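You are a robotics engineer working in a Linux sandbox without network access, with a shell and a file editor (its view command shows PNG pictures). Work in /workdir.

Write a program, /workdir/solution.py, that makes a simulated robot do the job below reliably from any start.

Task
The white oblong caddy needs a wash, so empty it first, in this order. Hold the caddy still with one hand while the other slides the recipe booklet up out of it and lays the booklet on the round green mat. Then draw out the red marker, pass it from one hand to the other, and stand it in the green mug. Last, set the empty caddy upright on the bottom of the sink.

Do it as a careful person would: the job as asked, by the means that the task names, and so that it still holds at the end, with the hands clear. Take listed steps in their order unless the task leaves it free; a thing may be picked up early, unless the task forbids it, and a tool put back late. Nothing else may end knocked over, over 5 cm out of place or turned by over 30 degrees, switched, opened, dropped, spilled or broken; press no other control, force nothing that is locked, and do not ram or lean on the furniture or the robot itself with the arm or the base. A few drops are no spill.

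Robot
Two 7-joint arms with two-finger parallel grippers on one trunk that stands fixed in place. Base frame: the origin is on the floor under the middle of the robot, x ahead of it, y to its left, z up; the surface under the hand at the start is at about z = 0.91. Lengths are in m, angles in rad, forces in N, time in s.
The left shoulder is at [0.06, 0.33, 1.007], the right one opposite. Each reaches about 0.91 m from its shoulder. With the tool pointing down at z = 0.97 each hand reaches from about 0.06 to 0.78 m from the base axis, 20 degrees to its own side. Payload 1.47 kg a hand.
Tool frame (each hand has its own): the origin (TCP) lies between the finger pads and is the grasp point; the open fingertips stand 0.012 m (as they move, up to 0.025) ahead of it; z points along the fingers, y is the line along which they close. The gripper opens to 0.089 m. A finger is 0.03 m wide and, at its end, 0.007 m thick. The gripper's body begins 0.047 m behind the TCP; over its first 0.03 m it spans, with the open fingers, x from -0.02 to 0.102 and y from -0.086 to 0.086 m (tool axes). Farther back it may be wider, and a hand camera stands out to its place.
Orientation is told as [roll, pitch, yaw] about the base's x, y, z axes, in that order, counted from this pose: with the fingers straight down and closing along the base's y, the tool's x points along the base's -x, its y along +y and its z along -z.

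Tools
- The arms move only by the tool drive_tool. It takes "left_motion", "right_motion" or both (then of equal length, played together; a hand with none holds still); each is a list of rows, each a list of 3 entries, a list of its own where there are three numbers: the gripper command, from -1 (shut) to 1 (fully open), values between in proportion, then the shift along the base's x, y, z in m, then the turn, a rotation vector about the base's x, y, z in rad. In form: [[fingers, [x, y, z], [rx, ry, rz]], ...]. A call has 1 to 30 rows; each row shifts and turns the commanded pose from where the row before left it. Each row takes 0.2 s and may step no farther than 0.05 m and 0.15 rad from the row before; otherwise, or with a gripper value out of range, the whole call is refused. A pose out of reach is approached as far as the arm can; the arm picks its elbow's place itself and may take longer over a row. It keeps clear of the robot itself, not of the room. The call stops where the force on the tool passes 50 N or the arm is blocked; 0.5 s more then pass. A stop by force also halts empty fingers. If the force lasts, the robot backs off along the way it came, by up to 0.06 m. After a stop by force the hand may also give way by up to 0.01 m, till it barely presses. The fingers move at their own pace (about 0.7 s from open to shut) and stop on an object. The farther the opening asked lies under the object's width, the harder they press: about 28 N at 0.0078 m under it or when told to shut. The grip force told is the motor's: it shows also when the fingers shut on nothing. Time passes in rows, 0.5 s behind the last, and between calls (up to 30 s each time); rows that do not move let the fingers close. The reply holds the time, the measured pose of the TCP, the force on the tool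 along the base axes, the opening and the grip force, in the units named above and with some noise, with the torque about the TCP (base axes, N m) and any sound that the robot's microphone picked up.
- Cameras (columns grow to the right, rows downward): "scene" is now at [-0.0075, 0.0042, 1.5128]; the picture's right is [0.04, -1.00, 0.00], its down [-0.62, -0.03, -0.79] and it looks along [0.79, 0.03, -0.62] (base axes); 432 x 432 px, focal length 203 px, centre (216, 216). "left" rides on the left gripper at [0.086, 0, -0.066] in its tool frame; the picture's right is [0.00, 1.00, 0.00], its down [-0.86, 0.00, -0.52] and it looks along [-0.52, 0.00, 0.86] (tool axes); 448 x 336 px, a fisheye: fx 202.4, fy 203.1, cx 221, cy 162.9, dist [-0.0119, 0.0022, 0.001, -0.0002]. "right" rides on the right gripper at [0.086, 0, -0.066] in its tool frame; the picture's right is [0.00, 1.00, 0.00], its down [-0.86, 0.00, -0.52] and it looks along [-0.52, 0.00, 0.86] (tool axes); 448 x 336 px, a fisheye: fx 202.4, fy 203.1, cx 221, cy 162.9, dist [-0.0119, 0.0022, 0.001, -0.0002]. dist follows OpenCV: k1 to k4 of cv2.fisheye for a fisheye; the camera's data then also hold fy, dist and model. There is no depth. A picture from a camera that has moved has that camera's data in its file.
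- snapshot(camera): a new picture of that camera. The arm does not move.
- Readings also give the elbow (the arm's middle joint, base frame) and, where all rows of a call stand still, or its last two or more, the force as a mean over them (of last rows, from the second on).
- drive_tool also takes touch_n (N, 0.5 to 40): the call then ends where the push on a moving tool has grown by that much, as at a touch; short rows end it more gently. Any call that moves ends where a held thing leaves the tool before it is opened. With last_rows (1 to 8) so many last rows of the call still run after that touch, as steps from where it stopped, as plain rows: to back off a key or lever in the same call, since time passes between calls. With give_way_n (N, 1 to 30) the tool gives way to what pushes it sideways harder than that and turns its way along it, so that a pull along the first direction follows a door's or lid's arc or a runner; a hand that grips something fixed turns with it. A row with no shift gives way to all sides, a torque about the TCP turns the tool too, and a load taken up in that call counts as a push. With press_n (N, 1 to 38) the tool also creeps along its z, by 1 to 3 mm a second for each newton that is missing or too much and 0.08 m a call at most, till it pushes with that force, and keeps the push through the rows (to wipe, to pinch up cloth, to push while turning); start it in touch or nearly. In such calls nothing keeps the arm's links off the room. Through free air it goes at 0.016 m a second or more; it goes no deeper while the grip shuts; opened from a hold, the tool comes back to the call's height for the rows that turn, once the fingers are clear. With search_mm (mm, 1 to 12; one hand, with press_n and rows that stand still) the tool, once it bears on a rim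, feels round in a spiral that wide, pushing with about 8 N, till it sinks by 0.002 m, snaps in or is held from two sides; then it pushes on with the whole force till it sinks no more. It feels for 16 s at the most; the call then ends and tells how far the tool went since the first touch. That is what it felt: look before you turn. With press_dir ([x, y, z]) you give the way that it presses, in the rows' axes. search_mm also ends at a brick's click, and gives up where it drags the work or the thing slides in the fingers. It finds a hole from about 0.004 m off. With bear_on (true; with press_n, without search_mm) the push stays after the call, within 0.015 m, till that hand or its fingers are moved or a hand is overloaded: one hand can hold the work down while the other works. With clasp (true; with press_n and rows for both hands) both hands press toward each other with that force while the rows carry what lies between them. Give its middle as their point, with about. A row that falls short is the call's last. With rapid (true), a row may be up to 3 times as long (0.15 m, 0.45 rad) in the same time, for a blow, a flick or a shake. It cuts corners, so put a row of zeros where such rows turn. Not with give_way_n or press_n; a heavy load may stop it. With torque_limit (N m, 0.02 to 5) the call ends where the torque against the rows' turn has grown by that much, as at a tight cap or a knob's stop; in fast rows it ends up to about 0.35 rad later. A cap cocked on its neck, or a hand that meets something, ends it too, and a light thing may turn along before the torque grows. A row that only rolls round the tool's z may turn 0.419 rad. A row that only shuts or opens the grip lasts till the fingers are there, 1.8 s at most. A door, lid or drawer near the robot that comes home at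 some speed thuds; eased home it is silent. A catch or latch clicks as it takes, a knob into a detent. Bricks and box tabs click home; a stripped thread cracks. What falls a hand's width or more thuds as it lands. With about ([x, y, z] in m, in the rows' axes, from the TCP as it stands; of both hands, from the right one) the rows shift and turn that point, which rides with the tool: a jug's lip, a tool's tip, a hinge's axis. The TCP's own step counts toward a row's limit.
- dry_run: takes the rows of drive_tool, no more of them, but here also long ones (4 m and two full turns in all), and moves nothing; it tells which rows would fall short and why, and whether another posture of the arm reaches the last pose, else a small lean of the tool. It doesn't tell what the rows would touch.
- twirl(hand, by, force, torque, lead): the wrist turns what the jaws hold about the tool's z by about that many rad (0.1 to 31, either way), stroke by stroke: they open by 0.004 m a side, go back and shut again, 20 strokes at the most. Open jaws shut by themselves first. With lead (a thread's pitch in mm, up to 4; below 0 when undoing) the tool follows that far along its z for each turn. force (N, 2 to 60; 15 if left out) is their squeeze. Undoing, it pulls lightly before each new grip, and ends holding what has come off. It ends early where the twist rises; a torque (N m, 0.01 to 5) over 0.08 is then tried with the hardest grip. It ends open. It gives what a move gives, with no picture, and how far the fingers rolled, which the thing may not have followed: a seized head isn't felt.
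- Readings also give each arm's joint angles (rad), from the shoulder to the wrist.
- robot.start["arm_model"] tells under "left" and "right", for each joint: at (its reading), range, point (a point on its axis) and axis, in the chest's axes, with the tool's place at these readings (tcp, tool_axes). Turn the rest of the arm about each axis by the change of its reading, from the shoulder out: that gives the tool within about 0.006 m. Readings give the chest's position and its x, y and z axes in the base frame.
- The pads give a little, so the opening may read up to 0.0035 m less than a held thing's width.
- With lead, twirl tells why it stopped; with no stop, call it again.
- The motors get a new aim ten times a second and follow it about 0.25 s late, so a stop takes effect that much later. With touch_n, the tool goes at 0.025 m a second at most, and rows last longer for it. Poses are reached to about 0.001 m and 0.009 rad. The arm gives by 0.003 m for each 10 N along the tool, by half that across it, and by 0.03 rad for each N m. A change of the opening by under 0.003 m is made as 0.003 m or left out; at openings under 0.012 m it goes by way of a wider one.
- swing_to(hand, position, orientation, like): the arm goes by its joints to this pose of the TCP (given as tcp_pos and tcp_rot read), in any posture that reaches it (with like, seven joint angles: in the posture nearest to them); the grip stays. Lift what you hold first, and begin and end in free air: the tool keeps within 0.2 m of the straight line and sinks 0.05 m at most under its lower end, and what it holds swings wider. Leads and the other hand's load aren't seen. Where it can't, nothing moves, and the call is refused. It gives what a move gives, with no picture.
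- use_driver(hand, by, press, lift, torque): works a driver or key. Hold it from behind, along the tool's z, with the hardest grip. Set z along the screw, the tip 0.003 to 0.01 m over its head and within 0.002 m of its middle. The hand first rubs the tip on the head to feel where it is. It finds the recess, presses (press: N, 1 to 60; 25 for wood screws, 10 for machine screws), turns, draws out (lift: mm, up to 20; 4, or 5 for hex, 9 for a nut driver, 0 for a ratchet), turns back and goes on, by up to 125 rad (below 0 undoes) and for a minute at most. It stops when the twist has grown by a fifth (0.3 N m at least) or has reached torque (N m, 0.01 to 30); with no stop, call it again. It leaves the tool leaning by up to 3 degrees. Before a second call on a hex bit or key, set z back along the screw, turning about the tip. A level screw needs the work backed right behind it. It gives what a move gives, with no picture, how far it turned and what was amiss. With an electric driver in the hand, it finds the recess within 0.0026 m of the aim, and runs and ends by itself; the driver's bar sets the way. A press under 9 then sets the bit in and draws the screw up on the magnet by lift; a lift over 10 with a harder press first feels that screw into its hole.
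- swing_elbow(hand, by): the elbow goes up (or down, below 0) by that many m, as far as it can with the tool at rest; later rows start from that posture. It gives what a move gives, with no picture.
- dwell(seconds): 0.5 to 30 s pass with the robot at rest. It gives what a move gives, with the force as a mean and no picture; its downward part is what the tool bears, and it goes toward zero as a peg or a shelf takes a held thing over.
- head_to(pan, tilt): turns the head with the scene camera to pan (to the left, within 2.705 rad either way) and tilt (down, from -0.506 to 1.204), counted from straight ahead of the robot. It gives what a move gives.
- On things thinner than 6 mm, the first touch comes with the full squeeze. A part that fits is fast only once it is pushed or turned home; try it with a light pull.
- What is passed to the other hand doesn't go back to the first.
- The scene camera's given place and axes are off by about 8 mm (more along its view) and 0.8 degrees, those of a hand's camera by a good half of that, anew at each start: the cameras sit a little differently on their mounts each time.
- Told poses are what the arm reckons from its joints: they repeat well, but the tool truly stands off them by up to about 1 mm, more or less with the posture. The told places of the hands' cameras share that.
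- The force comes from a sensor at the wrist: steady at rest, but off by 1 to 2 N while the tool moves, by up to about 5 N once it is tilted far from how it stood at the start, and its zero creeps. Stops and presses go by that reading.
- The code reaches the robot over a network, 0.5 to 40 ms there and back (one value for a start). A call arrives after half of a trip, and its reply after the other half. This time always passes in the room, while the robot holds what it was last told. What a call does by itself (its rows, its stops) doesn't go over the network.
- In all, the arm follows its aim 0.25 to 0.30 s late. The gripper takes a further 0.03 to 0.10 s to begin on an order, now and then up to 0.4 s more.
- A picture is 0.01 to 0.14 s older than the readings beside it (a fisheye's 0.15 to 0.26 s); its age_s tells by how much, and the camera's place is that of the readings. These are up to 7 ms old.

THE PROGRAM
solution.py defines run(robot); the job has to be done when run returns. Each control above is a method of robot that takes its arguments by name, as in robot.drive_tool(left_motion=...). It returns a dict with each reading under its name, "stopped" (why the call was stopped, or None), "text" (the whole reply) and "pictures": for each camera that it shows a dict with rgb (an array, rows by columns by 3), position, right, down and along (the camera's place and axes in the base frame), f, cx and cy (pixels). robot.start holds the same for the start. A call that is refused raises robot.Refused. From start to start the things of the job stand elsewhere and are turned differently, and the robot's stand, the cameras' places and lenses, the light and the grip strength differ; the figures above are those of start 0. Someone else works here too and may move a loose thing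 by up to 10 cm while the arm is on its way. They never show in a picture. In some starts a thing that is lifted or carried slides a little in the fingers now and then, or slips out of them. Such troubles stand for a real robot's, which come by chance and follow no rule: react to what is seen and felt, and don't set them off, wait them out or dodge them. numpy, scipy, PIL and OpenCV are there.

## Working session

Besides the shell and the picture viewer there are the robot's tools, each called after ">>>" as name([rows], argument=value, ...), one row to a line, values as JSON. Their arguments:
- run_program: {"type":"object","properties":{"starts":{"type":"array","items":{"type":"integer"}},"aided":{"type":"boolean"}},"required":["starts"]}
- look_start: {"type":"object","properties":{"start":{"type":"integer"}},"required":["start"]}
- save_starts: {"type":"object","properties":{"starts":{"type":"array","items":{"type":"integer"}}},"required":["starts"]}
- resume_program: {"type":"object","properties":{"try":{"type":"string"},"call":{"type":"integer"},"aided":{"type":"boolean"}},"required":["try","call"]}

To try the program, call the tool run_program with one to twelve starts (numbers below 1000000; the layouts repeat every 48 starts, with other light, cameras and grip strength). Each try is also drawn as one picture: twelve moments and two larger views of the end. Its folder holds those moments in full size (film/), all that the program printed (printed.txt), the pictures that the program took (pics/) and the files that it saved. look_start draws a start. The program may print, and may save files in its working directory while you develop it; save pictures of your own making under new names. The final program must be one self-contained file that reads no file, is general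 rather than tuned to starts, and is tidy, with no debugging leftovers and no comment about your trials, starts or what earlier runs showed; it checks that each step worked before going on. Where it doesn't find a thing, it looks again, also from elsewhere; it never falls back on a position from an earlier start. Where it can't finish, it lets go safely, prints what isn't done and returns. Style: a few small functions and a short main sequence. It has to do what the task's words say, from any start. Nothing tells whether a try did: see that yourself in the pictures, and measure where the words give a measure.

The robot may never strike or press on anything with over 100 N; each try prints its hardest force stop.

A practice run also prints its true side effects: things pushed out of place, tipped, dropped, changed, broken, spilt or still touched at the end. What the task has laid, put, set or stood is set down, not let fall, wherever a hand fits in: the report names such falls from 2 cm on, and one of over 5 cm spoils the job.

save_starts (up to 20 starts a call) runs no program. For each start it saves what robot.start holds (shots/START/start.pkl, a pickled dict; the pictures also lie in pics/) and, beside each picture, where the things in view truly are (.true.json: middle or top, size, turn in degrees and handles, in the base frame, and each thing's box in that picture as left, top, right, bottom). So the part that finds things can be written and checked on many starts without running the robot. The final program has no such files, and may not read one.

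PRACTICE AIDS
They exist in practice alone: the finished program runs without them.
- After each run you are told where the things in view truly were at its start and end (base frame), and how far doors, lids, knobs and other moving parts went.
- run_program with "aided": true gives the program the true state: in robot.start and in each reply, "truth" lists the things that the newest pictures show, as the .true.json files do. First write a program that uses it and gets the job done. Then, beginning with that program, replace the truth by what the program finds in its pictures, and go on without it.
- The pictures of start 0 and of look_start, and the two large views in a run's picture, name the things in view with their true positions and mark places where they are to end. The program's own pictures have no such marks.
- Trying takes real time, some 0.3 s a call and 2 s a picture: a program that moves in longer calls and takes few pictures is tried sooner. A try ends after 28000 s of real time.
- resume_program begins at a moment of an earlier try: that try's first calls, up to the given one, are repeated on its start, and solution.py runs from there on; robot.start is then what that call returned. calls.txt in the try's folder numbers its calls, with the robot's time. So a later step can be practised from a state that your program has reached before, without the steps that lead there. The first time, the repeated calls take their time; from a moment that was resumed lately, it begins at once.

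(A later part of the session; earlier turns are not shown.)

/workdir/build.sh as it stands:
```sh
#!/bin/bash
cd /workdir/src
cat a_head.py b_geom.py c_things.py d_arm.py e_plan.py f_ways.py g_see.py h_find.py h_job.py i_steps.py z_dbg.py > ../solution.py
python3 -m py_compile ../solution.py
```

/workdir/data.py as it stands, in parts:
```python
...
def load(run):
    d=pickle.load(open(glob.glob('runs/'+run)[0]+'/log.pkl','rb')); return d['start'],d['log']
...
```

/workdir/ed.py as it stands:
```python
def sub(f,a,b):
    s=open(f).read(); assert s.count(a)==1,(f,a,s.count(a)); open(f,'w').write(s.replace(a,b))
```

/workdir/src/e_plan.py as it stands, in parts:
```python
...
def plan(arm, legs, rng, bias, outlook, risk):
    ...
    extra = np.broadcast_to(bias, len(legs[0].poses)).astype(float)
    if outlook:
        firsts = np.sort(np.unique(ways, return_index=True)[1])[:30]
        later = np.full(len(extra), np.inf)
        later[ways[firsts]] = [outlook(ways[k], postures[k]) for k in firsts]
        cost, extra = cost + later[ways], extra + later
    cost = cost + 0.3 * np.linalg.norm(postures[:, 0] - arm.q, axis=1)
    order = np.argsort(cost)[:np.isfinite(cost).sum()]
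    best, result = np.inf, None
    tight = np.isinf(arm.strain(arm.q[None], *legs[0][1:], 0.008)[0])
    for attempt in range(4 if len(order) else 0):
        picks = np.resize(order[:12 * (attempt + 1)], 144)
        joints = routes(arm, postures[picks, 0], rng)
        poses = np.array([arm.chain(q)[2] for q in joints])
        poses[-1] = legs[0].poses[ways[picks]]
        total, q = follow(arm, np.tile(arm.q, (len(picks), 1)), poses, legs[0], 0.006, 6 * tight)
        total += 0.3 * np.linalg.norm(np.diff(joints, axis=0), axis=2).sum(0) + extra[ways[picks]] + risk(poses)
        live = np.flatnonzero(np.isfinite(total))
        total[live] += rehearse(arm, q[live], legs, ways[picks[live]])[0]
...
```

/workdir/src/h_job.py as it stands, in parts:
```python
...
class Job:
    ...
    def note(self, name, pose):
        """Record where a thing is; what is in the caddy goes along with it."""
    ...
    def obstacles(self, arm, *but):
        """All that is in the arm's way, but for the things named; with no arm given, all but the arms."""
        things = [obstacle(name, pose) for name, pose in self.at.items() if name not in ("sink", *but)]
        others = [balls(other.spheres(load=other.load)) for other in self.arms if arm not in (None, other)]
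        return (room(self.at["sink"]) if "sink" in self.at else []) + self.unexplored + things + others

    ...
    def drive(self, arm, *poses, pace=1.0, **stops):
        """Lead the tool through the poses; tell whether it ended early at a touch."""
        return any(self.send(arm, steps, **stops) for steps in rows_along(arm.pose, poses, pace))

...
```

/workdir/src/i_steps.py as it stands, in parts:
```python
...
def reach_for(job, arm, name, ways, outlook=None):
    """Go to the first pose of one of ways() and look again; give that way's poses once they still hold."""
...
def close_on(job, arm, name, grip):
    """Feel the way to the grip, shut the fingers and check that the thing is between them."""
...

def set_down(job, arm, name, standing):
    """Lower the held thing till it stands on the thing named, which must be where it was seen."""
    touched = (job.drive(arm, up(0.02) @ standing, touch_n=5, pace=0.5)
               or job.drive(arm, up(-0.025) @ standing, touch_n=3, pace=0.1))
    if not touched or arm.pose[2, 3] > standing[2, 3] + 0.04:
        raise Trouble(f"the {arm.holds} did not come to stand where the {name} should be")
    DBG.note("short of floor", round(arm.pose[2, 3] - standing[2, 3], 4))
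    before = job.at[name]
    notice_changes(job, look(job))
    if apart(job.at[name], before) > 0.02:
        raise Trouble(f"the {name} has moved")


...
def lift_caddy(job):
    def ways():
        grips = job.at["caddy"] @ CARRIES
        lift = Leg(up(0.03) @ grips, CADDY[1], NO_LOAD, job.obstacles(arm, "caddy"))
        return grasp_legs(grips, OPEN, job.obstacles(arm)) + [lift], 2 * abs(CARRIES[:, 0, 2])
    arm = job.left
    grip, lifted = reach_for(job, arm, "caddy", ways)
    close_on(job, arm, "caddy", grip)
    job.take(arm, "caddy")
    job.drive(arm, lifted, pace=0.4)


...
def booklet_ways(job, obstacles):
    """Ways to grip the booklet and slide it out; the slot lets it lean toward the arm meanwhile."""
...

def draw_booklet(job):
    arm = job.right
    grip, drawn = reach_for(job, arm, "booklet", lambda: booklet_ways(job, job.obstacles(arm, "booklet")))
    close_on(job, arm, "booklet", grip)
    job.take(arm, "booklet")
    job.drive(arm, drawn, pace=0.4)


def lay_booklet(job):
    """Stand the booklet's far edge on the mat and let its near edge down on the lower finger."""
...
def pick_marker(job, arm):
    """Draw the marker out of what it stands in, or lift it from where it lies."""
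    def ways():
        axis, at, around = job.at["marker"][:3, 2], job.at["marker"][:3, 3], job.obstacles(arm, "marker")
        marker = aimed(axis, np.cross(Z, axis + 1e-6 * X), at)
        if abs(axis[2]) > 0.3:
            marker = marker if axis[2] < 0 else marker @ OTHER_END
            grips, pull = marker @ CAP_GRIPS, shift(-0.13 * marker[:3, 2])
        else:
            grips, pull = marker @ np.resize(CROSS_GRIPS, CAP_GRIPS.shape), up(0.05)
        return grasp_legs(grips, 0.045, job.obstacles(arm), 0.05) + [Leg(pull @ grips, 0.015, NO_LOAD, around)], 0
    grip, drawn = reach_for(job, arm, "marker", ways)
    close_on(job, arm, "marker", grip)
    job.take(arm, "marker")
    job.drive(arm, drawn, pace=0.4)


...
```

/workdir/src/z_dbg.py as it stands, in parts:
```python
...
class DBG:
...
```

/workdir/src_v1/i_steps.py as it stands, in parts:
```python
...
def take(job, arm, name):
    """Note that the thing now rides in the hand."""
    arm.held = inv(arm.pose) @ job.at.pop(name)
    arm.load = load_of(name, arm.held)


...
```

```bash
cat /tmp/bash_jobs.1000/c910e43dee41/stdout | cut -c1-200
```

```text
0: [T:left finds] r15 [slide right 11] l4 r10 l15 r13 z1.17 r8 (56,143)
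1: r10 l14 r14 z1.11 r7 (40,125)
2: r12 l5 l20 r18 z1.11 r13 (51,137)
3: l6 r10 l17 r14 z1.17 r8 (51,128)
4: l5 r11 l15 r14 z1.17 r9 l4 (47,122)
5: l5 r15 l15 r14 z1.11 r10 (47,118)
6: r9 l16 r16 z1.11 r12 (35,124)
7: [T:left finds] l13 [slide left 11] r9 l20 r20 z1.11 r20 (50,148)
8: l6 r4 r11 [T:left finds] l11 [slide left 10] l16 r15 z1.17 r10 (54,150)
9: [T:left finds] l12 [slide left 9] l5 r11 l17 r16 z1.11 r10 (44,149)
10: r11 l14 r13 z1.17 r9 (49,121)
11: l4 r10 l16 r16 z1.11 r11 (42,118)
12: l4 [T:right finds] LIMIT LIMIT LIMIT LIMIT LIMIT LIMIT LIMIT LIMIT LIMIT LIMIT LIMIT LIMIT [T:right finds] [T:right finds] [T:right finds] [T:right finds] LIMIT LIMIT LIMIT LIMIT LIMIT LIMIT LIMIT
13: l4 r9 l16 r14 z1.11 r8 (44,129)
14: l4 r9 l15 r14 z1.11 LIMIT r7 LIMIT (42,126)
15: r8 l14 r13 z1.11 r9 (39,138)
16: [T:left finds] [T:left finds] [T:left finds] [T:left finds] [T:left finds] [Not done, since the left arm finds no free way: lay the booklet on the mat, stand the marker in the mug, set the caddy i
17: [T:left finds] l12 [slide left 9] r10 l23 r22 z1.11 r22 (70,150)
18: r9 l14 r13 z1.11 r8 (54,118)
19: l4 r9 l15 r14 z1.11 r8 (54,119)
20: r10 l20 r19 z1.11 r15 (50,118)
21: l5 r12 l15 r15 z1.11 r9 (48,127)
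22: l5 r10 l16 r14 z1.11 r9 (45,124)
23: l4 r11 [T:left finds] l11 [slide left 10] l16 r15 z1.17 r11 (63,142)
24: l5 r11 l15 r15 z1.17 r9 (39,119)
25: l4 r9 l4 l17 r15 z1.11 r11 (40,118)
26: l4 r10 l14 r15 z1.11 r8 (43,126)
27: l4 r9 l16 r15 z1.17 r9 (42,126)
28: l5 r10 l15 r13 z1.11 r8 (40,119)
29: l4 r8 l15 r14 z1.11 r9 (36,126)
30: l5 r10 l8 l17 r15 z1.11 r12 (35,131)
31: l11 r14 r11 [T:left finds] l10 [slide left 9] l18 r16 z1.17 r12 LIMIT (62,135)
32: r9 l17 r16 z1.17 r12 (49,139)
33: r9 l15 r14 z1.17 r8 (41,115)
34: l6 r10 l16 r15 z1.11 r9 (44,123)
35: r8 l17 r16 z1.11 r11 (40,133)
36: l4 r10 l15 r15 z1.11 r9 (41,127)
37: l4 r8 l14 r13 z1.11 r7 (50,117)
38: l6 r10 l16 r14 z1.17 r8 (49,122)
39: l4 r12 [T:left finds] l14 [slide left 11] l16 r15 z1.17 r10 (62,150)
40: l7 r11 l5 [T:left finds] LIMIT LIMIT LIMIT LIMIT LIMIT LIMIT LIMIT LIMIT LIMIT LIMIT LIMIT LIMIT LIMIT LIMIT LIMIT LIMIT LIMIT LIMIT LIMIT LIMIT [T:left finds] [T:left finds] [T:left finds] [T:lef
41: l4 r9 l17 r16 z1.11 r10 (46,127)
42: r9 l14 r14 z1.11 r7 (48,115)
43: r9 l16 r14 z1.17 r8 (56,118)
44: r10 l15 r15 z1.11 r10 (48,112)
45: r10 l15 r15 z1.11 r13 (46,120)
46: l4 r9 l16 r15 z1.17 r10 l4 (41,121)
47: r10 l15 r14 z1.11 r9 l4 (53,119)
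```

```bash
cd /workdir && for n in 12 14 31 40; do awk -v n=$n '/=== start/{p=($3==n)} p' f0.txt f1.txt | cut -c1-150 > v/l$n.txt; done; head -50 v/l12.txt; echo; grep -B4 -A2 LIMIT v/l14.txt; echo; grep -B4 -A2 LIMIT v/l31.txt;  echo; grep -B14 -A3 -m1 LIMIT v/l40.txt; grep -c . v/l40.txt; grep '# ' v/l40.txt | tail -32
```

```text
=== start 12
   # plan left 17 0.5
   2.7 l n=11  p=[0.3617, 0.2362, 1.2878] w=0.089 F=[0.0, 0.0, 0.0] q=[0.7, -0.6, -0.5, 1.8, 0.3, 1.7, -2.3]  
   # plan right 19 0.5
   5.2 r n=10  p=[0.3616, -0.2471, 1.2879] w=0.089 F=[0.0, 0.0, 0.0] q=[0.7, -0.6, -0.5, 1.7, 0.2, 1.7, -2.2]  
   # plan left 69 4.9
   9.9 l n=21  p=[0.5201, 0.1379, 1.1854] w=0.089 F=[0.0, 0.0, 0.0] q=[0.5, -0.1, 0.1, 1.6, -0.4, 1.4, -0.4]  
  14.6 l n=21  p=[0.6107, -0.1644, 0.9879] w=0.089 F=[0.0, 0.0, 0.0] q=[0.9, 0.7, 0.1, 1.4, -1.6, 1.1, 2.0]  
   # reach caddy 0.0001 [1.81326472]
  15.5 l n=2  p=[0.6108, -0.1643, 0.9879] w=0.089 F=[0.0, 0.0, 0.0] q=[0.9, 0.7, 0.1, 1.4, -1.6, 1.1, 2.0]  
  16.8 l n=4 {'touch_n': 6} p=[0.6726, -0.1556, 0.97] w=0.089 F=[0.0, 0.0, 0.0] q=[0.8, 0.8, 0.1, 1.3, -1.6, 1.0, 2.0]  
  17.5 l n=1  p=[0.6726, -0.1556, 0.97] w=0.058 F=[0.0, 0.0, 0.0] q=[0.8, 0.8, 0.1, 1.3, -1.6, 1.0, 2.0]  
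   # plan right 1 2.2
  23.6 r n=28  p=[0.6541, -0.1138, 1.1638] w=0.08 F=[0.0, 0.0, 0.0] q=[0.4, 0.2, -0.0, 1.4, -0.3, 1.1, 0.3]  
   # reach booklet 0.0001 [0.83776133]
  24.5 r n=2  p=[0.6541, -0.1137, 1.1637] w=0.08 F=[0.0, 0.0, 0.0] q=[0.4, 0.2, -0.0, 1.4, -0.3, 1.1, 0.3]  
  25.8 r n=4 {'touch_n': 6} p=[0.6875, -0.1179, 1.1081] w=0.08 F=[0.0, 0.0, 0.0] q=[0.4, 0.3, -0.0, 1.5, -0.3, 0.9, 0.4]  
  26.5 r n=1  p=[0.6875, -0.1179, 1.1081] w=0.006 F=[0.0, 0.0, 0.0] q=[0.4, 0.3, -0.0, 1.5, -0.3, 0.9, 0.4]  
  29.4 r n=12  p=[0.6881, -0.1224, 1.2287] w=0.006 F=[0.0, 0.0, 0.0] q=[0.4, 0.4, -0.0, 1.0, -0.2, 1.3, 0.2]  
Trying again: the right arm finds no free way
   # TROUBLE the right arm finds no free way
  30.1 l n=1  p=[0.6726, -0.1556, 0.97] w=0.083 F=[0.0, 0.0, 0.0] q=[0.8, 0.8, 0.1, 1.3, -1.6, 1.0, 2.0]  
  32.0 l n=7  p=[0.6059, -0.165, 0.9893] w=0.083 F=[0.0, 0.0, 0.0] q=[0.9, 0.7, 0.1, 1.5, -1.6, 1.1, 2.1]  
   # plan left 28 1.1
  37.1 l n=23  p=[0.3227, 0.2326, 1.296] w=0.089 F=[0.0, 0.0, 0.0] q=[0.8, -0.8, 0.0, 1.9, -0.5, 1.7, 2.3]  
!!LIMIT right [ 0.39981545  0.64869913 -0.02411858  0.39912634 -0.18088417  1.59811492
  0.1708838 ] [0.00390801]
!!LIMIT right [ 0.46989521  0.58411525 -0.21597864  0.51415234 -0.0425423   1.54928799
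  0.13988008] [0.02446265]
!!LIMIT right [ 0.51697993  0.46632549 -0.26911379  0.72144719 -0.03191404  1.45988276
  0.13974896] [0.01326746]
!!LIMIT right [ 0.44274675  0.70867639 -0.28071452  0.25875519  0.04807328  1.68200563
  0.11037487] [0.03298221]
!!LIMIT right [ 0.56536985  0.44131501 -0.34437434  0.75875519  0.01307031  1.4603658
  0.10297797] [0.03637431]
!!LIMIT right [ 0.45482711  0.70101067 -0.35939599  0.25875519  0.12152238  1.69768772
  0.08507912] [0.05319326]
!!LIMIT right [ 0.61114056  0.44200059 -0.43627677  0.75875519  0.07120369  1.47559057
  0.06584879] [0.05523902]
!!LIMIT right [ 0.46527535  0.69881487 -0.44600548  0.25875519  0.20320909  1.71350206
  0.05720036] [0.07383808]
!!LIMIT right [ 0.65666242  0.45001433 -0.53455964  0.75875519  0.13490946  1.49184778
  0.02575914] [0.07524175]
!!LIMIT right [ 0.47365838  0.70184232 -0.53354875  0.25875519  0.28592706  1.72900903
  0.03022534] [0.09470222]
!!LIMIT right [ 0.69707293  0.4641678  -0.63029443  0.75875519  0.19869431  1.5079906
 -0.01160821] [0.09270217]
!!LIMIT right [ 0.47945616  0.7085107  -0.61349882  0.25875519  0.36095795  1.74180579
  0.00966343] [0.11100966]
  39.6 r n=10  p=[0.6881, -0.1224, 1.3287] w=0.006 F=[0.0, 0.0, 0.0] q=[0.5, 0.7, -0.6, 0.3, 0.4, 1.7, 0.0]  

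   # passz 1.11
  83.9 l n=1  p=[0.532, -0.0419, 1.1138] w=0.039 F=[0.0, 0.0, 0.0] q=[1.5, 0.4, -1.2, 1.5, 1.0, 1.4, 1.7]  
  85.8 l n=7  p=[0.532, -0.0018, 1.1711] w=0.039 F=[0.0, 0.0, 0.0] q=[1.4, 0.3, -1.2, 1.4, 0.9, 1.5, 1.7]  
   # plan left 28 1.1
!!LIMIT left [ 1.81990341 -0.12872029 -1.34179236  1.57276463  0.31989747  1.5342108
  2.00982499] [0.00358041]
  89.5 l n=16  p=[0.3227, 0.2327, 1.296] w=0.089 F=[0.0, 0.0, 0.0] q=[1.3, -0.8, -0.2, 1.9, -0.7, 1.9, 2.5]  
--
 117.5 l n=9  p=[0.607, 0.345, 0.815] w=0.058 F=[0.0, 0.0, 0.0] q=[2.3, -0.7, -2.2, 1.9, -0.7, 0.9, 2.2]  
 118.2 l n=1  p=[0.607, 0.345, 0.815] w=0.08 F=[0.0, 0.0, 0.0] q=[2.3, -0.7, -2.2, 1.9, -0.7, 0.9, 2.2]  
 121.3 l n=13  p=[0.607, 0.345, 1.025] w=0.08 F=[0.0, 0.0, 0.0] q=[2.2, -0.5, -2.0, 1.6, -0.4, 1.4, 2.1]  
   # plan left 21 1.2
!!LIMIT left [ 1.59802531 -0.13477084 -1.22078882  1.7056692  -0.17551752  1.4423275
  1.7435085 ] [0.00786462]
 126.2 l n=22  p=[0.3059, 0.1828, 1.2708] w=0.089 F=[0.0, 0.0, 0.0] q=[1.3, -0.9, 0.0, 2.2, -1.0, 1.6, 2.0]  

   # plan right 24 1.0
 112.0 r n=29  p=[0.3266, -0.2404, 1.2901] w=0.089 F=[0.0, 0.0, 0.0] q=[0.1, -0.8, 0.3, 1.9, -0.2, 1.5, 2.0]  
   # red over mug 0.0
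   # plan left 7 2.0
!!LIMIT left [-0.72904651  0.21999018  1.55228014  1.68884947 -0.21739348  1.37832206
 -0.21971458] [0.01154573]
 116.1 l n=18  p=[0.4401, -0.05, 1.05] w=0.089 F=[0.0, 0.0, 0.0] q=[-0.2, 0.4, 1.2, 1.5, -0.4, 1.5, 0.1]  

  56.9 l n=28  p=[0.3226, 0.2326, 1.296] w=0.089 F=[0.0, 0.0, 0.0] q=[0.7, -0.8, 0.0, 1.9, -0.5, 1.6, 2.2]  
   # booklet off [0.    0.    0.009]
   # plan left 70 5.1
  60.8 l n=17  p=[0.4663, 0.0312, 1.263] w=0.045 F=[0.0, 0.0, 0.0] q=[0.9, -0.1, -0.1, 1.4, -0.3, 1.4, 1.0]  
  64.7 l n=17  p=[0.6358, -0.0528, 1.0826] w=0.045 F=[0.0, 0.0, 0.0] q=[0.6, 0.4, -0.1, 1.5, 0.0, 0.8, -0.6]  
   # reach marker 0.0 [3.88975426]
  65.6 l n=2  p=[0.6358, -0.0528, 1.0827] w=0.045 F=[0.0, 0.0, 0.0] q=[0.6, 0.4, -0.1, 1.5, 0.0, 0.8, -0.6]  
  66.7 l n=3 {'touch_n': 6} p=[0.6567, -0.0669, 1.0395] w=0.045 F=[0.0, 0.0, 0.0] q=[0.6, 0.5, -0.1, 1.4, 0.0, 0.7, -0.6]  
  67.4 l n=1  p=[0.6567, -0.0669, 1.0395] w=0.014 F=[0.0, 0.0, 0.0] q=[0.6, 0.5, -0.1, 1.4, 0.0, 0.7, -0.6]  
  70.3 l n=12  p=[0.6592, -0.1358, 1.1497] w=0.014 F=[0.0, 0.0, 0.0] q=[0.7, 0.8, -0.1, 0.6, 0.0, 1.2, -0.5]  
Trying again: the left arm finds no free way
   # TROUBLE the left arm finds no free way
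   # plan right 19 0.4
  71.2 r n=2  p=[0.3616, -0.2472, 1.288] w=0.089 F=[0.0, 0.0, 0.0] q=[1.6, -1.1, -0.6, 1.7, -0.4, 1.8, -1.6]  
!!LIMIT left [ 0.68025938  0.95373681 -0.0527427   0.26835985  0.00951066  1.39023238
 -0.48246044] [0.0142544]
!!LIMIT left [ 0.68776222  0.8385352  -0.05498591  0.47826349  0.00720891  1.29566251
 -0.48283095] [0.00578842]
211
   # plan left 17 0.6
   # plan right 19 0.5
   # plan left 54 7.2
   # reach caddy 0.0 [2.33302015]
   # plan right 36 3.2
   # reach booklet 0.0001 [1.40285949]
   # plan right 2 11.8
   # reach mat 0.0001 [9.15995056]
   # plan right 19 1.1
   # plan left 28 1.3
   # booklet off [0.    0.    0.009]
   # plan left 70 5.1
   # reach marker 0.0 [3.88975426]
   # TROUBLE the left arm finds no free way
   # plan right 19 0.4
   # TROUBLE the left arm finds no free way
   # plan right 19 0.4
   # TROUBLE the left arm finds no free way
   # plan right 19 0.4
   # TROUBLE the left arm finds no free way
   # plan right 19 0.4
   # TROUBLE the left arm finds no free way
   # plan right 19 0.4
   # plan right 19 0.4
```

```bash
cd /workdir && python3 - <<'E'
from ed import sub
sub('src/i_steps.py','''def set_down(job''','''def pick(job, arm, name, ways):
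    """Grip the thing in one of the ways and take it to that way's last pose."""
    grip, free = reach_for(job, arm, name, ways)
    close_on(job, arm, name, grip)
    job.take(arm, name)
    job.drive(arm, free, pace=0.4)
    arm.engaged = False


def set_down(job''')
sub('src/i_steps.py','''    arm = job.left
    grip, lifted = reach_for(job, arm, "caddy", ways)
    close_on(job, arm, "caddy", grip)
    job.take(arm, "caddy")
    job.drive(arm, lifted, pace=0.4)
''','''    arm = job.left
    pick(job, arm, "caddy", ways)
''')
sub('src/i_steps.py','''def draw_booklet(job):
    arm = job.right
    grip, drawn = reach_for(job, arm, "booklet", lambda: booklet_ways(job, job.obstacles(arm, "booklet")))
    close_on(job, arm, "booklet", grip)
    job.take(arm, "booklet")
    job.drive(arm, drawn, pace=0.4)


''','')
sub('src/i_steps.py','''        draw_booklet(job)
''','''        pick(job, job.right, "booklet", lambda: booklet_ways(job, job.obstacles(job.right, "booklet")))
''')
sub('src/i_steps.py','''    grip, drawn = reach_for(job, arm, "marker", ways)
    close_on(job, arm, "marker", grip)
    job.take(arm, "marker")
    job.drive(arm, drawn, pace=0.4)
''','''    pick(job, arm, "marker", ways)
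''')
sub('src/e_plan.py','''    best, result = np.inf, None
''','''    best, result = np.inf, None
    DBG.note("ways", len(ways), len(order), cost.min(initial=np.inf).round(1))
''')
E
./build.sh; export OMP_NUM_THREADS=1 OPENBLAS_NUM_THREADS=1
(timeout 150 python3 -u fake.py 12 > f0.txt 2>&1 &  timeout 150 python3 -u fake.py 40 > f1.txt 2>&1; wait); grep -h '# ' f0.txt | head -24;echo;  grep -h '# ' f1.txt | sed -n 17,34p; python3 - <<'E'
import pickle
A=pickle.load(open('all.pkl','rb'))
for n in (12,40): print({k[:9]:(v.get('centre',v.get('top')),v['yaw']) for k,v in A[n].items()})
E
```

```text
   # ways 83 83 0.3
   # plan left 17 0.5
   # ways 86 86 0.3
   # plan right 19 0.5
   # ways 29 22 4.3
   # plan left 69 4.9
   # reach caddy 0.0001 [1.81326472]
   # ways 34 34 1.9
   # plan right 1 2.2
   # reach booklet 0.0001 [0.83776133]
   # ways 2 2 17.6
   # TROUBLE the right arm finds no free way
   # ways 84 84 0.7
   # plan left 28 1.1
   # ways 82 82 0.8
   # plan right 28 4.1
   # ways 99 99 7.7
   # plan right 82 9.7
   # reach mat 0.0001 [7.2268802]
   # ways 83 83 0.8
   # plan right 24 1.0
   # ways 81 81 0.1
   # plan left 28 0.3
   # booklet off [0.    0.    0.009]

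   # plan left 28 1.3
   # booklet off [0.    0.    0.009]
   # ways 2 2 5.2
   # plan left 70 5.1
   # reach marker 0.0 [3.88975426]
   # ways 150 0 inf
   # TROUBLE the left arm finds no free way
   # ways 92 92 0.2
   # plan right 19 0.4
   # ways 76 76 0.9
   # plan left 24 7.4
   # ways 145 0 inf
   # TROUBLE the left arm finds no free way
   # ways 92 92 0.2
   # plan right 19 0.4
   # ways 78 78 1.4
   # ways 145 0 inf
   # TROUBLE the left arm finds no free way
{'white rec': ([0.734, -0.147, 0.957], 8.0), 'recipe bo': ([0.719, -0.125, 1.017], 8.0), 'green tri': ([0.545, -0.3, 0.916], 90.0), 'mug_goal': ([0.834, -0.288, 0.917], 88.0), 'sink bowl': ([0.602, 0.375, 0.74], -90.0)}
{'white rec': ([0.675, -0.003, 0.957], -88.0), 'recipe bo': ([0.698, 0.01, 1.017], -88.0), 'green tri': ([0.634, -0.3, 0.916], 90.0), 'sink bowl': ([0.602, 0.375, 0.74], -90.0), 'marker ca': ([0.662, -0.061, 1.012], -88.0)}
```

```bash
cd /workdir && python3 - <<'E'
import pickle,numpy as np,fake
A=pickle.load(open('all.pkl','rb'))
D=[]
for n in range(48):
    T=A[n]
    if 'mug' not in T and 'mug_goal' not in T: print('unknown',n,T['white recipe caddy']['centre'][:2],T['sink bowl inside_goal']['top'][:2]);continue
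    p=fake.tp(T,'mug')[:2,3];D.append((round(np.hypot(p[0]-.06,p[1]+.33),3),n,p.round(2).tolist()))
print(sorted(D)[-8:])
E
```

```text
unknown 11 [0.561, 0.011] [0.702, 0.425]
unknown 15 [0.53, -0.015] [0.602, 0.325]
unknown 40 [0.675, -0.003] [0.602, 0.375]
[(np.float64(0.817), 31, [0.82, -0.04]), (np.float64(0.818), 19, [0.86, -0.19]), (np.float64(0.834), 2, [0.84, -0.02]), (np.float64(0.838), 20, [0.85, -0.05]), (np.float64(0.838), 25, [0.89, -0.2]), (np.float64(0.848), 32, [0.83, 0.02]), (np.float64(0.852), 7, [0.91, -0.27]), (np.float64(0.856), 17, [0.92, -0.32])]
```

>>> run_program(starts=[0,8,12,17,20,23,31,39,40,14,4,45], aided=true)

```text
start 0: the program ran to its end; ended at 292 s after 123 calls; force stops 0; side effects: none; picture: runs/011_start0/film.png
truly, at the start (base frame, m): white recipe caddy middle [0.771, -0.155, 0.957], turned -107.0 degrees; recipe booklet middle [0.797, -0.151, 1.017], turned -107.0 degrees; green trivet top [0.562, -0.35, 0.916], turned 90.0 degrees; mug top [0.759, -0.368, 0.917], turned -135.0 degrees; sink bowl inside top [0.602, 0.325, 0.74], turned -90.0 degrees; silicone trivet middle [0.562, -0.35, 0.913], turned 90.0 degrees; marker cap middle [0.74, -0.206, 1.012], turned -107.0 degrees
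truly, at the end (base frame, m): white recipe caddy middle [0.559, 0.24, 0.787], turned 0.0 degrees; recipe booklet middle [0.565, -0.337, 0.919], turned 169.0 degrees; green trivet top [0.562, -0.35, 0.916], turned 90.0 degrees; red marker middle [0.771, -0.364, 0.966], turned -154.0 degrees; mug top [0.759, -0.368, 0.917], turned -135.0 degrees; sink bowl inside top [0.602, 0.325, 0.74], turned -90.0 degrees
truly, parts that move: tap spout turns from 0 (shut) to 60 (open) degrees: 0 at the start, 0 to 0 on the way, 0 at the end; tap lever turns from 0 (shut) to 40 (open) degrees: -0 at the start, -0 to -0 on the way, -0 at the end
Trying again: the left arm finds no free way

start 8: the program ran to its end; ended at 293 s after 122 calls; force stops 0; side effects: none; picture: runs/011_start8/film.png
truly, at the start (base frame, m): white recipe caddy middle [0.544, -0.115, 0.957], turned -61.0 degrees; recipe booklet middle [0.559, -0.093, 1.017], turned -61.0 degrees; green trivet top [0.466, -0.35, 0.916], turned 90.0 degrees; mug top [0.742, -0.294, 0.917], turned 150.0 degrees; sink bowl inside top [0.502, 0.325, 0.74], turned -90.0 degrees; marker cap middle [0.56, -0.172, 1.012], turned -61.0 degrees; silicone trivet middle [0.466, -0.35, 0.913], turned 90.0 degrees; tap spout middle [0.659, 0.325, 1.182], turned to 0.0 degrees (shut 0.0, open 60.0)
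truly, at the end (base frame, m): white recipe caddy middle [0.46, 0.244, 0.787], turned 0.0 degrees; recipe booklet middle [0.464, -0.34, 0.919], turned -166.0 degrees; green trivet top [0.466, -0.35, 0.916], turned 90.0 degrees; red marker middle [0.753, -0.287, 0.966], turned 133.0 degrees; mug top [0.742, -0.294, 0.917], turned 150.0 degrees; sink bowl inside top [0.502, 0.325, 0.74], turned -90.0 degrees; tap spout middle [0.659, 0.325, 1.182], turned to 0.0 degrees (shut 0.0, open 60.0); silicone trivet middle [0.466, -0.35, 0.913], turned 90.0 degrees
truly, parts that move: tap spout turns from 0 (shut) to 60 (open) degrees: 0 at the start, 0 to 0 on the way, 0 at the end; tap lever turns from 0 (shut) to 40 (open) degrees: -0 at the start, -0 to -0 on the way, -0 at the end
Trying again: the left arm finds no free way

start 12: the program ran to its end; ended at 322 s after 129 calls; force stops 0; side effects: none; picture: runs/011_start12/film.png
truly, at the start (base frame, m): white recipe caddy middle [0.734, -0.147, 0.957], turned 8.0 degrees; recipe booklet middle [0.719, -0.125, 1.017], turned 8.0 degrees; green trivet top [0.545, -0.3, 0.916], turned 90.0 degrees; mug top [0.834, -0.288, 0.917], turned 88.0 degrees; sink bowl inside top [0.602, 0.375, 0.74], turned -90.0 degrees
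truly, at the end (base frame, m): white recipe caddy middle [0.557, 0.295, 0.787], turned -180.0 degrees; recipe booklet middle [0.555, -0.325, 0.919], turned 20.0 degrees; green trivet top [0.545, -0.3, 0.916], turned 90.0 degrees; mug top [0.834, -0.288, 0.917], turned 88.0 degrees; sink bowl inside top [0.602, 0.375, 0.74], turned -90.0 degrees; silicone trivet middle [0.545, -0.3, 0.913], turned 90.0 degrees
truly, parts that move: tap spout turns from 0 (shut) to 60 (open) degrees: 0 at the start, 0 to 0 on the way, 0 at the end; tap lever turns from 0 (shut) to 40 (open) degrees: -0 at the start, -0 to -0 on the way, -0 at the end
Trying again: the right arm finds no free way
Trying again: the left arm finds no free way

start 17: the program ran to its end; ended at 384 s after 133 calls; force stops 0; side effects: marker on the floor; marker/cap on the floor; picture: runs/011_start17/film.png
truly, at the start (base frame, m): white recipe caddy middle [0.668, -0.107, 0.957], turned 118.0 degrees; recipe booklet middle [0.653, -0.129, 1.017], turned 118.0 degrees; green trivet top [0.75, -0.3, 0.916], turned 90.0 degrees; mug top [0.916, -0.323, 0.917], turned -15.0 degrees; sink bowl inside top [0.702, 0.375, 0.74], turned -90.0 degrees; marker cap middle [0.653, -0.049, 1.012], turned 119.0 degrees
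truly, at the end (base frame, m): white recipe caddy middle [0.481, -0.049, 0.957], turned 119.0 degrees; recipe booklet middle [0.757, -0.286, 0.919], turned -18.0 degrees; green trivet top [0.75, -0.3, 0.916], turned 90.0 degrees; red marker middle [0.369, -0.132, 0.007], turned 67.0 degrees; mug top [0.916, -0.323, 0.917], turned -15.0 degrees; sink bowl inside top [0.702, 0.375, 0.74], turned -90.0 degrees; sink counter cupboard door middle [0.436, -0.224, 0.51], turned to 0.0 degrees (shut 0.0, open 94.0)
truly, parts that move: sink counter cupboard door turns from 0 (shut) to 94 (open) degrees: 0 at the start, 0 to 0 on the way, 0 at the end
Trying again: the left arm finds no free way
Trying again: the right arm finds no free way
Trying again: the right arm finds no free way
Trying again: the right arm finds no free way
Trying again: the right arm finds no free way
Trying again: the right arm finds no free way
Not done, since the right arm finds no free way: stand the marker in the mug, set the caddy in the sink

start 20: the program ran to its end; ended at 252 s after 108 calls; force stops 0; side effects: none; picture: runs/011_start20/film.png
truly, at the start (base frame, m): white recipe caddy middle [0.5, -0.05, 0.957], turned -109.0 degrees; recipe booklet middle [0.526, -0.046, 1.017], turned -109.0 degrees; green trivet top [0.533, -0.25, 0.916], turned 90.0 degrees; mug top [0.85, -0.051, 0.917], turned -97.0 degrees; sink bowl inside top [0.602, 0.425, 0.74], turned -90.0 degrees; marker cap middle [0.467, -0.099, 1.012], turned -109.0 degrees; silicone trivet middle [0.533, -0.25, 0.913], turned 90.0 degrees
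truly, at the end (base frame, m): white recipe caddy middle [0.556, 0.341, 0.787], turned 0.0 degrees; recipe booklet middle [0.55, -0.231, 0.919], turned -76.0 degrees; green trivet top [0.533, -0.25, 0.916], turned 90.0 degrees; mug top [0.85, -0.051, 0.917], turned -97.0 degrees; sink bowl inside top [0.602, 0.425, 0.74], turned -90.0 degrees; silicone trivet middle [0.533, -0.25, 0.913], turned 90.0 degrees
truly, parts that move: tap lever turns from 0 (shut) to 40 (open) degrees: -0 at the start, -0 to -0 on the way, -0 at the end; tap spout turns from 0 (shut) to 60 (open) degrees: 0 at the start, 0 to 0 on the way, 0 at the end; right sink counter sink cupboard door turns from 0 (shut) to 94 (open) degrees: 0 at the start, 0 to 0 on the way, 0 at the end

start 23: the program ran to its end; ended at 297 s after 122 calls; force stops 0; side effects: none; picture: runs/011_start23/film.png
truly, at the start (base frame, m): white recipe caddy middle [0.55, -0.091, 0.957], turned -68.0 degrees; recipe booklet middle [0.568, -0.071, 1.017], turned -68.0 degrees; green trivet top [0.515, -0.35, 0.916], turned 90.0 degrees; mug top [0.771, -0.066, 0.917], turned 70.0 degrees; sink bowl inside top [0.602, 0.325, 0.74], turned -90.0 degrees; marker cap middle [0.558, -0.15, 1.012], turned -68.0 degrees; silicone trivet middle [0.515, -0.35, 0.913], turned 90.0 degrees
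truly, at the end (base frame, m): white recipe caddy middle [0.561, 0.245, 0.787], turned 0.0 degrees; recipe booklet middle [0.518, -0.335, 0.919], turned -101.0 degrees; green trivet top [0.515, -0.35, 0.916], turned 90.0 degrees; mug top [0.771, -0.066, 0.917], turned 70.0 degrees; sink bowl inside top [0.602, 0.325, 0.74], turned -90.0 degrees; silicone trivet middle [0.515, -0.35, 0.913], turned 90.0 degrees
truly, parts that move: tap spout turns from 0 (shut) to 60 (open) degrees: 0 at the start, 0 to 0 on the way, 0 at the end; tap lever turns from 0 (shut) to 40 (open) degrees: -0 at the start, -0 to -0 on the way, -0 at the end
Trying again: the left arm finds no free way

start 31: the program ran to its end; ended at 299 s after 123 calls; force stops 0; side effects: none; picture: runs/011_start31/film.png
truly, at the start (base frame, m): white recipe caddy middle [0.6, -0.067, 0.957], turned -53.0 degrees; recipe booklet middle [0.612, -0.043, 1.017], turned -53.0 degrees; green trivet top [0.66, -0.3, 0.916], turned 90.0 degrees; mug top [0.823, -0.037, 0.917], turned -110.0 degrees; sink bowl inside top [0.652, 0.375, 0.74], turned -90.0 degrees; marker cap middle [0.623, -0.122, 1.012], turned -53.0 degrees
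truly, at the end (base frame, m): white recipe caddy middle [0.606, 0.295, 0.787], turned 0.0 degrees; recipe booklet middle [0.667, -0.295, 0.919], turned -158.0 degrees; green trivet top [0.66, -0.3, 0.916], turned 90.0 degrees; mug top [0.823, -0.037, 0.917], turned -110.0 degrees; sink bowl inside top [0.652, 0.375, 0.74], turned -90.0 degrees
truly, parts that move: tap lever turns from 0 (shut) to 40 (open) degrees: -0 at the start, -0 to -0 on the way, -0 at the end; tap spout turns from 0 (shut) to 60 (open) degrees: 0 at the start, 0 to 0 on the way, 0 at the end
Trying again: the left arm finds no free way

start 39: the program ran to its end; ended at 280 s after 123 calls; force stops 0; side effects: none; picture: runs/011_start39/film.png
truly, at the start (base frame, m): white recipe caddy middle [0.601, -0.142, 0.957], turned -98.0 degrees; recipe booklet middle [0.626, -0.133, 1.017], turned -98.0 degrees; green trivet top [0.535, -0.35, 0.916], turned 90.0 degrees; mug top [0.771, -0.01, 0.917], turned 176.0 degrees; sink bowl inside top [0.602, 0.325, 0.74], turned -90.0 degrees; marker cap middle [0.579, -0.197, 1.012], turned -98.0 degrees; silicone trivet middle [0.535, -0.35, 0.913], turned 90.0 degrees; tap spout middle [0.759, 0.325, 1.182], turned to 0.0 degrees (shut 0.0, open 60.0)
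truly, at the end (base frame, m): white recipe caddy middle [0.561, 0.24, 0.787], turned 0.0 degrees; recipe booklet middle [0.544, -0.32, 0.919], turned -137.0 degrees; green trivet top [0.535, -0.35, 0.916], turned 90.0 degrees; mug top [0.771, -0.01, 0.917], turned 176.0 degrees; sink bowl inside top [0.602, 0.325, 0.74], turned -90.0 degrees; silicone trivet middle [0.535, -0.35, 0.913], turned 90.0 degrees
truly, parts that move: tap spout turns from 0 (shut) to 60 (open) degrees: 0 at the start, 0 to 0 on the way, 0 at the end; tap lever turns from 0 (shut) to 40 (open) degrees: -0 at the start, -0 to -0 on the way, -0 at the end
Trying again: the left arm finds no free way

start 40: the program ran to its end; ended at 451 s after 206 calls; force stops 0; side effects: none; picture: runs/011_start40/film.png
truly, at the start (base frame, m): white recipe caddy middle [0.675, -0.003, 0.957], turned -88.0 degrees; recipe booklet middle [0.698, 0.01, 1.017], turned -88.0 degrees; green trivet top [0.634, -0.3, 0.916], turned 90.0 degrees; sink bowl inside top [0.602, 0.375, 0.74], turned -90.0 degrees; marker cap middle [0.662, -0.061, 1.012], turned -88.0 degrees
truly, at the end (base frame, m): white recipe caddy middle [0.549, 0.293, 0.787], turned 0.0 degrees; recipe booklet middle [0.638, -0.291, 0.919], turned -98.0 degrees; green trivet top [0.634, -0.3, 0.916], turned 90.0 degrees; mug top [0.803, 0.009, 0.917], turned 27.0 degrees; sink bowl inside top [0.602, 0.375, 0.74], turned -90.0 degrees
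truly, parts that move: tap spout turns from 0 (shut) to 60 (open) degrees: 0 at the start, 0 to 0 on the way, 0 at the end; tap lever turns from 0 (shut) to 40 (open) degrees: -0 at the start, -0 to -0 on the way, -0 at the end
Trying again: the mug is not to be seen
Trying again: the mug is not to be seen
Trying again: the left arm finds no free way

start 14: the program ran to its end; ended at 227 s after 104 calls; force stops 0; side effects: none; picture: runs/011_start14/film.png
truly, at the start (base frame, m): white recipe caddy middle [0.424, 0.081, 0.957], turned 10.0 degrees; recipe booklet middle [0.408, 0.102, 1.017], turned 10.0 degrees; green trivet top [0.5, -0.282, 0.916], turned 90.0 degrees; mug top [0.619, 0.059, 0.917], turned -119.0 degrees; sink bowl inside top [0.652, 0.425, 0.74], turned -90.0 degrees; marker cap middle [0.483, 0.077, 1.012], turned 10.0 degrees; silicone trivet middle [0.5, -0.282, 0.913], turned 90.0 degrees; mug middle [0.61, 0.043, 0.957], turned -119.0 degrees
truly, at the end (base frame, m): white recipe caddy middle [0.606, 0.339, 0.787], turned 0.0 degrees; recipe booklet middle [0.493, -0.272, 0.919], turned 41.0 degrees; green trivet top [0.5, -0.282, 0.916], turned 90.0 degrees; mug top [0.619, 0.059, 0.917], turned -119.0 degrees; sink bowl inside top [0.652, 0.425, 0.74], turned -90.0 degrees; silicone trivet middle [0.5, -0.282, 0.913], turned 90.0 degrees; marker cap middle [0.619, 0.056, 1.027], turned -105.0 degrees
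truly, parts that move: tap spout turns from 0 (shut) to 60 (open) degrees: 0 at the start, 0 to 0 on the way, 0 at the end; tap lever turns from 0 (shut) to 40 (open) degrees: -0 at the start, -0 to -0 on the way, -0 at the end; right sink counter sink cupboard door turns from 0 (shut) to 94 (open) degrees: 0 at the start, 0 to 0 on the way, 0 at the end

start 4: the program ran to its end; ended at 240 s after 103 calls; force stops 0; side effects: none; picture: runs/011_start4/film.png
truly, at the start (base frame, m): white recipe caddy middle [0.375, -0.069, 0.957], turned -41.0 degrees; recipe booklet middle [0.381, -0.043, 1.017], turned -41.0 degrees; green trivet top [0.599, -0.3, 0.916], turned 90.0 degrees; red marker middle [0.386, -0.097, 0.962], turned -40.0 degrees; sink bowl inside top [0.602, 0.375, 0.74], turned -90.0 degrees; marker cap middle [0.409, -0.118, 1.012], turned -40.0 degrees; mug middle [0.564, -0.012, 0.957], turned 90.0 degrees; silicone trivet middle [0.599, -0.3, 0.913], turned 90.0 degrees
truly, at the end (base frame, m): white recipe caddy middle [0.556, 0.455, 0.787], turned 60.0 degrees; recipe booklet middle [0.605, -0.29, 0.919], turned 150.0 degrees; green trivet top [0.599, -0.3, 0.916], turned 90.0 degrees; red marker middle [0.568, -0.017, 0.966], turned -28.0 degrees; sink bowl inside top [0.602, 0.375, 0.74], turned -90.0 degrees; marker cap middle [0.576, 0.002, 1.022], turned -28.0 degrees
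truly, parts that move: tap spout turns from 0 (shut) to 60 (open) degrees: 0 at the start, 0 to 0 on the way, 0 at the end; tap lever turns from 0 (shut) to 40 (open) degrees: -0 at the start, -0 to -0 on the way, -0 at the end

start 45: the program ran to its end; ended at 218 s after 105 calls; force stops 0; side effects: none; picture: runs/011_start45/film.png
truly, at the start (base frame, m): white recipe caddy middle [0.574, -0.079, 0.957], turned 128.0 degrees; recipe booklet middle [0.563, -0.103, 1.017], turned 128.0 degrees; green trivet top [0.53, -0.3, 0.916], turned 90.0 degrees; mug top [0.83, -0.271, 0.917], turned 165.0 degrees; sink bowl inside top [0.652, 0.375, 0.74], turned -90.0 degrees; marker cap middle [0.55, -0.024, 1.012], turned 128.0 degrees; silicone trivet middle [0.53, -0.3, 0.913], turned 90.0 degrees
truly, at the end (base frame, m): white recipe caddy middle [0.639, 0.256, 0.787], turned 150.0 degrees; recipe booklet middle [0.532, -0.289, 0.919], turned 1.0 degrees; green trivet top [0.53, -0.3, 0.916], turned 90.0 degrees; mug top [0.83, -0.271, 0.917], turned 165.0 degrees; sink bowl inside top [0.652, 0.375, 0.74], turned -90.0 degrees; silicone trivet middle [0.53, -0.3, 0.913], turned 90.0 degrees
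truly, parts that move: tap spout turns from 0 (shut) to 60 (open) degrees: 0 at the start, 0 to 0 on the way, 0 at the end; tap lever turns from 0 (shut) to 40 (open) degrees: -0 at the start, -0 to -0 on the way, -0 at the end
```

```bash
cd /workdir && wc -l src/*.py solution.py && cat build.sh && cat src/a_head.py src/b_geom.py
```

```text
    24 src/a_head.py
    61 src/b_geom.py
    77 src/c_things.py
   122 src/d_arm.py
   111 src/e_plan.py
    73 src/f_ways.py
   189 src/g_see.py
   152 src/h_find.py
   109 src/h_job.py
   348 src/i_steps.py
    64 src/z_dbg.py
  1330 solution.py
  2660 total
#!/bin/bash
cd /workdir/src
cat a_head.py b_geom.py c_things.py d_arm.py e_plan.py f_ways.py g_see.py h_find.py h_job.py i_steps.py z_dbg.py > ../solution.py
python3 -m py_compile ../solution.py
"""Empty the caddy (booklet onto the mat, marker into the mug) and set it in the sink.

Things are found by fitting their known shapes to the pictures. Each move is picked from many
ways of doing it by rehearsing them on a model of the arms and of what has been seen.
Poses are 4 x 4 matrices in the base frame; most helpers also take stacks of them.
"""
from collections import namedtuple
from contextlib import suppress
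from itertools import product

import cv2
import numpy as np
from scipy.spatial.distance import cdist
from scipy.spatial.transform import Rotation


class Trouble(Exception):
    """A step could not be done."""


class OutOfReach(Trouble):
    """No free way leads to any of the poses that would do."""


# ---------------------------------------------------------------- poses

X, Y, Z = np.eye(3)
HERE = np.eye(4)
inv = np.linalg.inv


def shift(*xyz):
    pose = np.eye(4)
    pose[:3, 3] = np.hstack(xyz)
    return pose


def up(distance):
    return shift(0, 0, distance)


def back(distance):
    return shift(0, 0, -distance)


def turn(axis, degrees):
    pose = np.eye(4)
    pose[:3, :3] = Rotation.from_rotvec(np.radians(degrees) * np.asarray(axis)).as_matrix()
    return pose


def aimed(z, y, at):
    """The frame at a point whose z axis is z and whose y axis is nearest to y."""
    x = np.cross(y, z)
    axes = np.column_stack([x, np.cross(z, x), z])
    pose = shift(at)
    pose[:3, :3] = axes / np.linalg.norm(axes, axis=0)
    return pose


def placed(pose, points):
    return np.asarray(points) @ pose[..., :3, :3].swapaxes(-1, -2) + pose[..., None, :3, 3]


def step_between(a, b):
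    """The shift and the rotation vector, in base axes, that lead from pose a to pose b."""
    spin = Rotation.from_matrix(b[..., :3, :3] @ a[..., :3, :3].swapaxes(-1, -2)).as_rotvec()
    return np.concatenate([b[..., :3, 3] - a[..., :3, 3], spin], -1)


def stepped(pose, step):
    out = np.broadcast_to(pose, step.shape[:-1] + (4, 4)).copy()
    out[..., :3, :3] = Rotation.from_rotvec(step[..., 3:]).as_matrix() @ pose[..., :3, :3]
    out[..., :3, 3] += step[..., :3]
    return out


def grid(*axes):
    return np.array(list(product(*axes)), float)


def with_radius(points, radius):
    return np.column_stack([points, np.broadcast_to(radius, len(points))])
```

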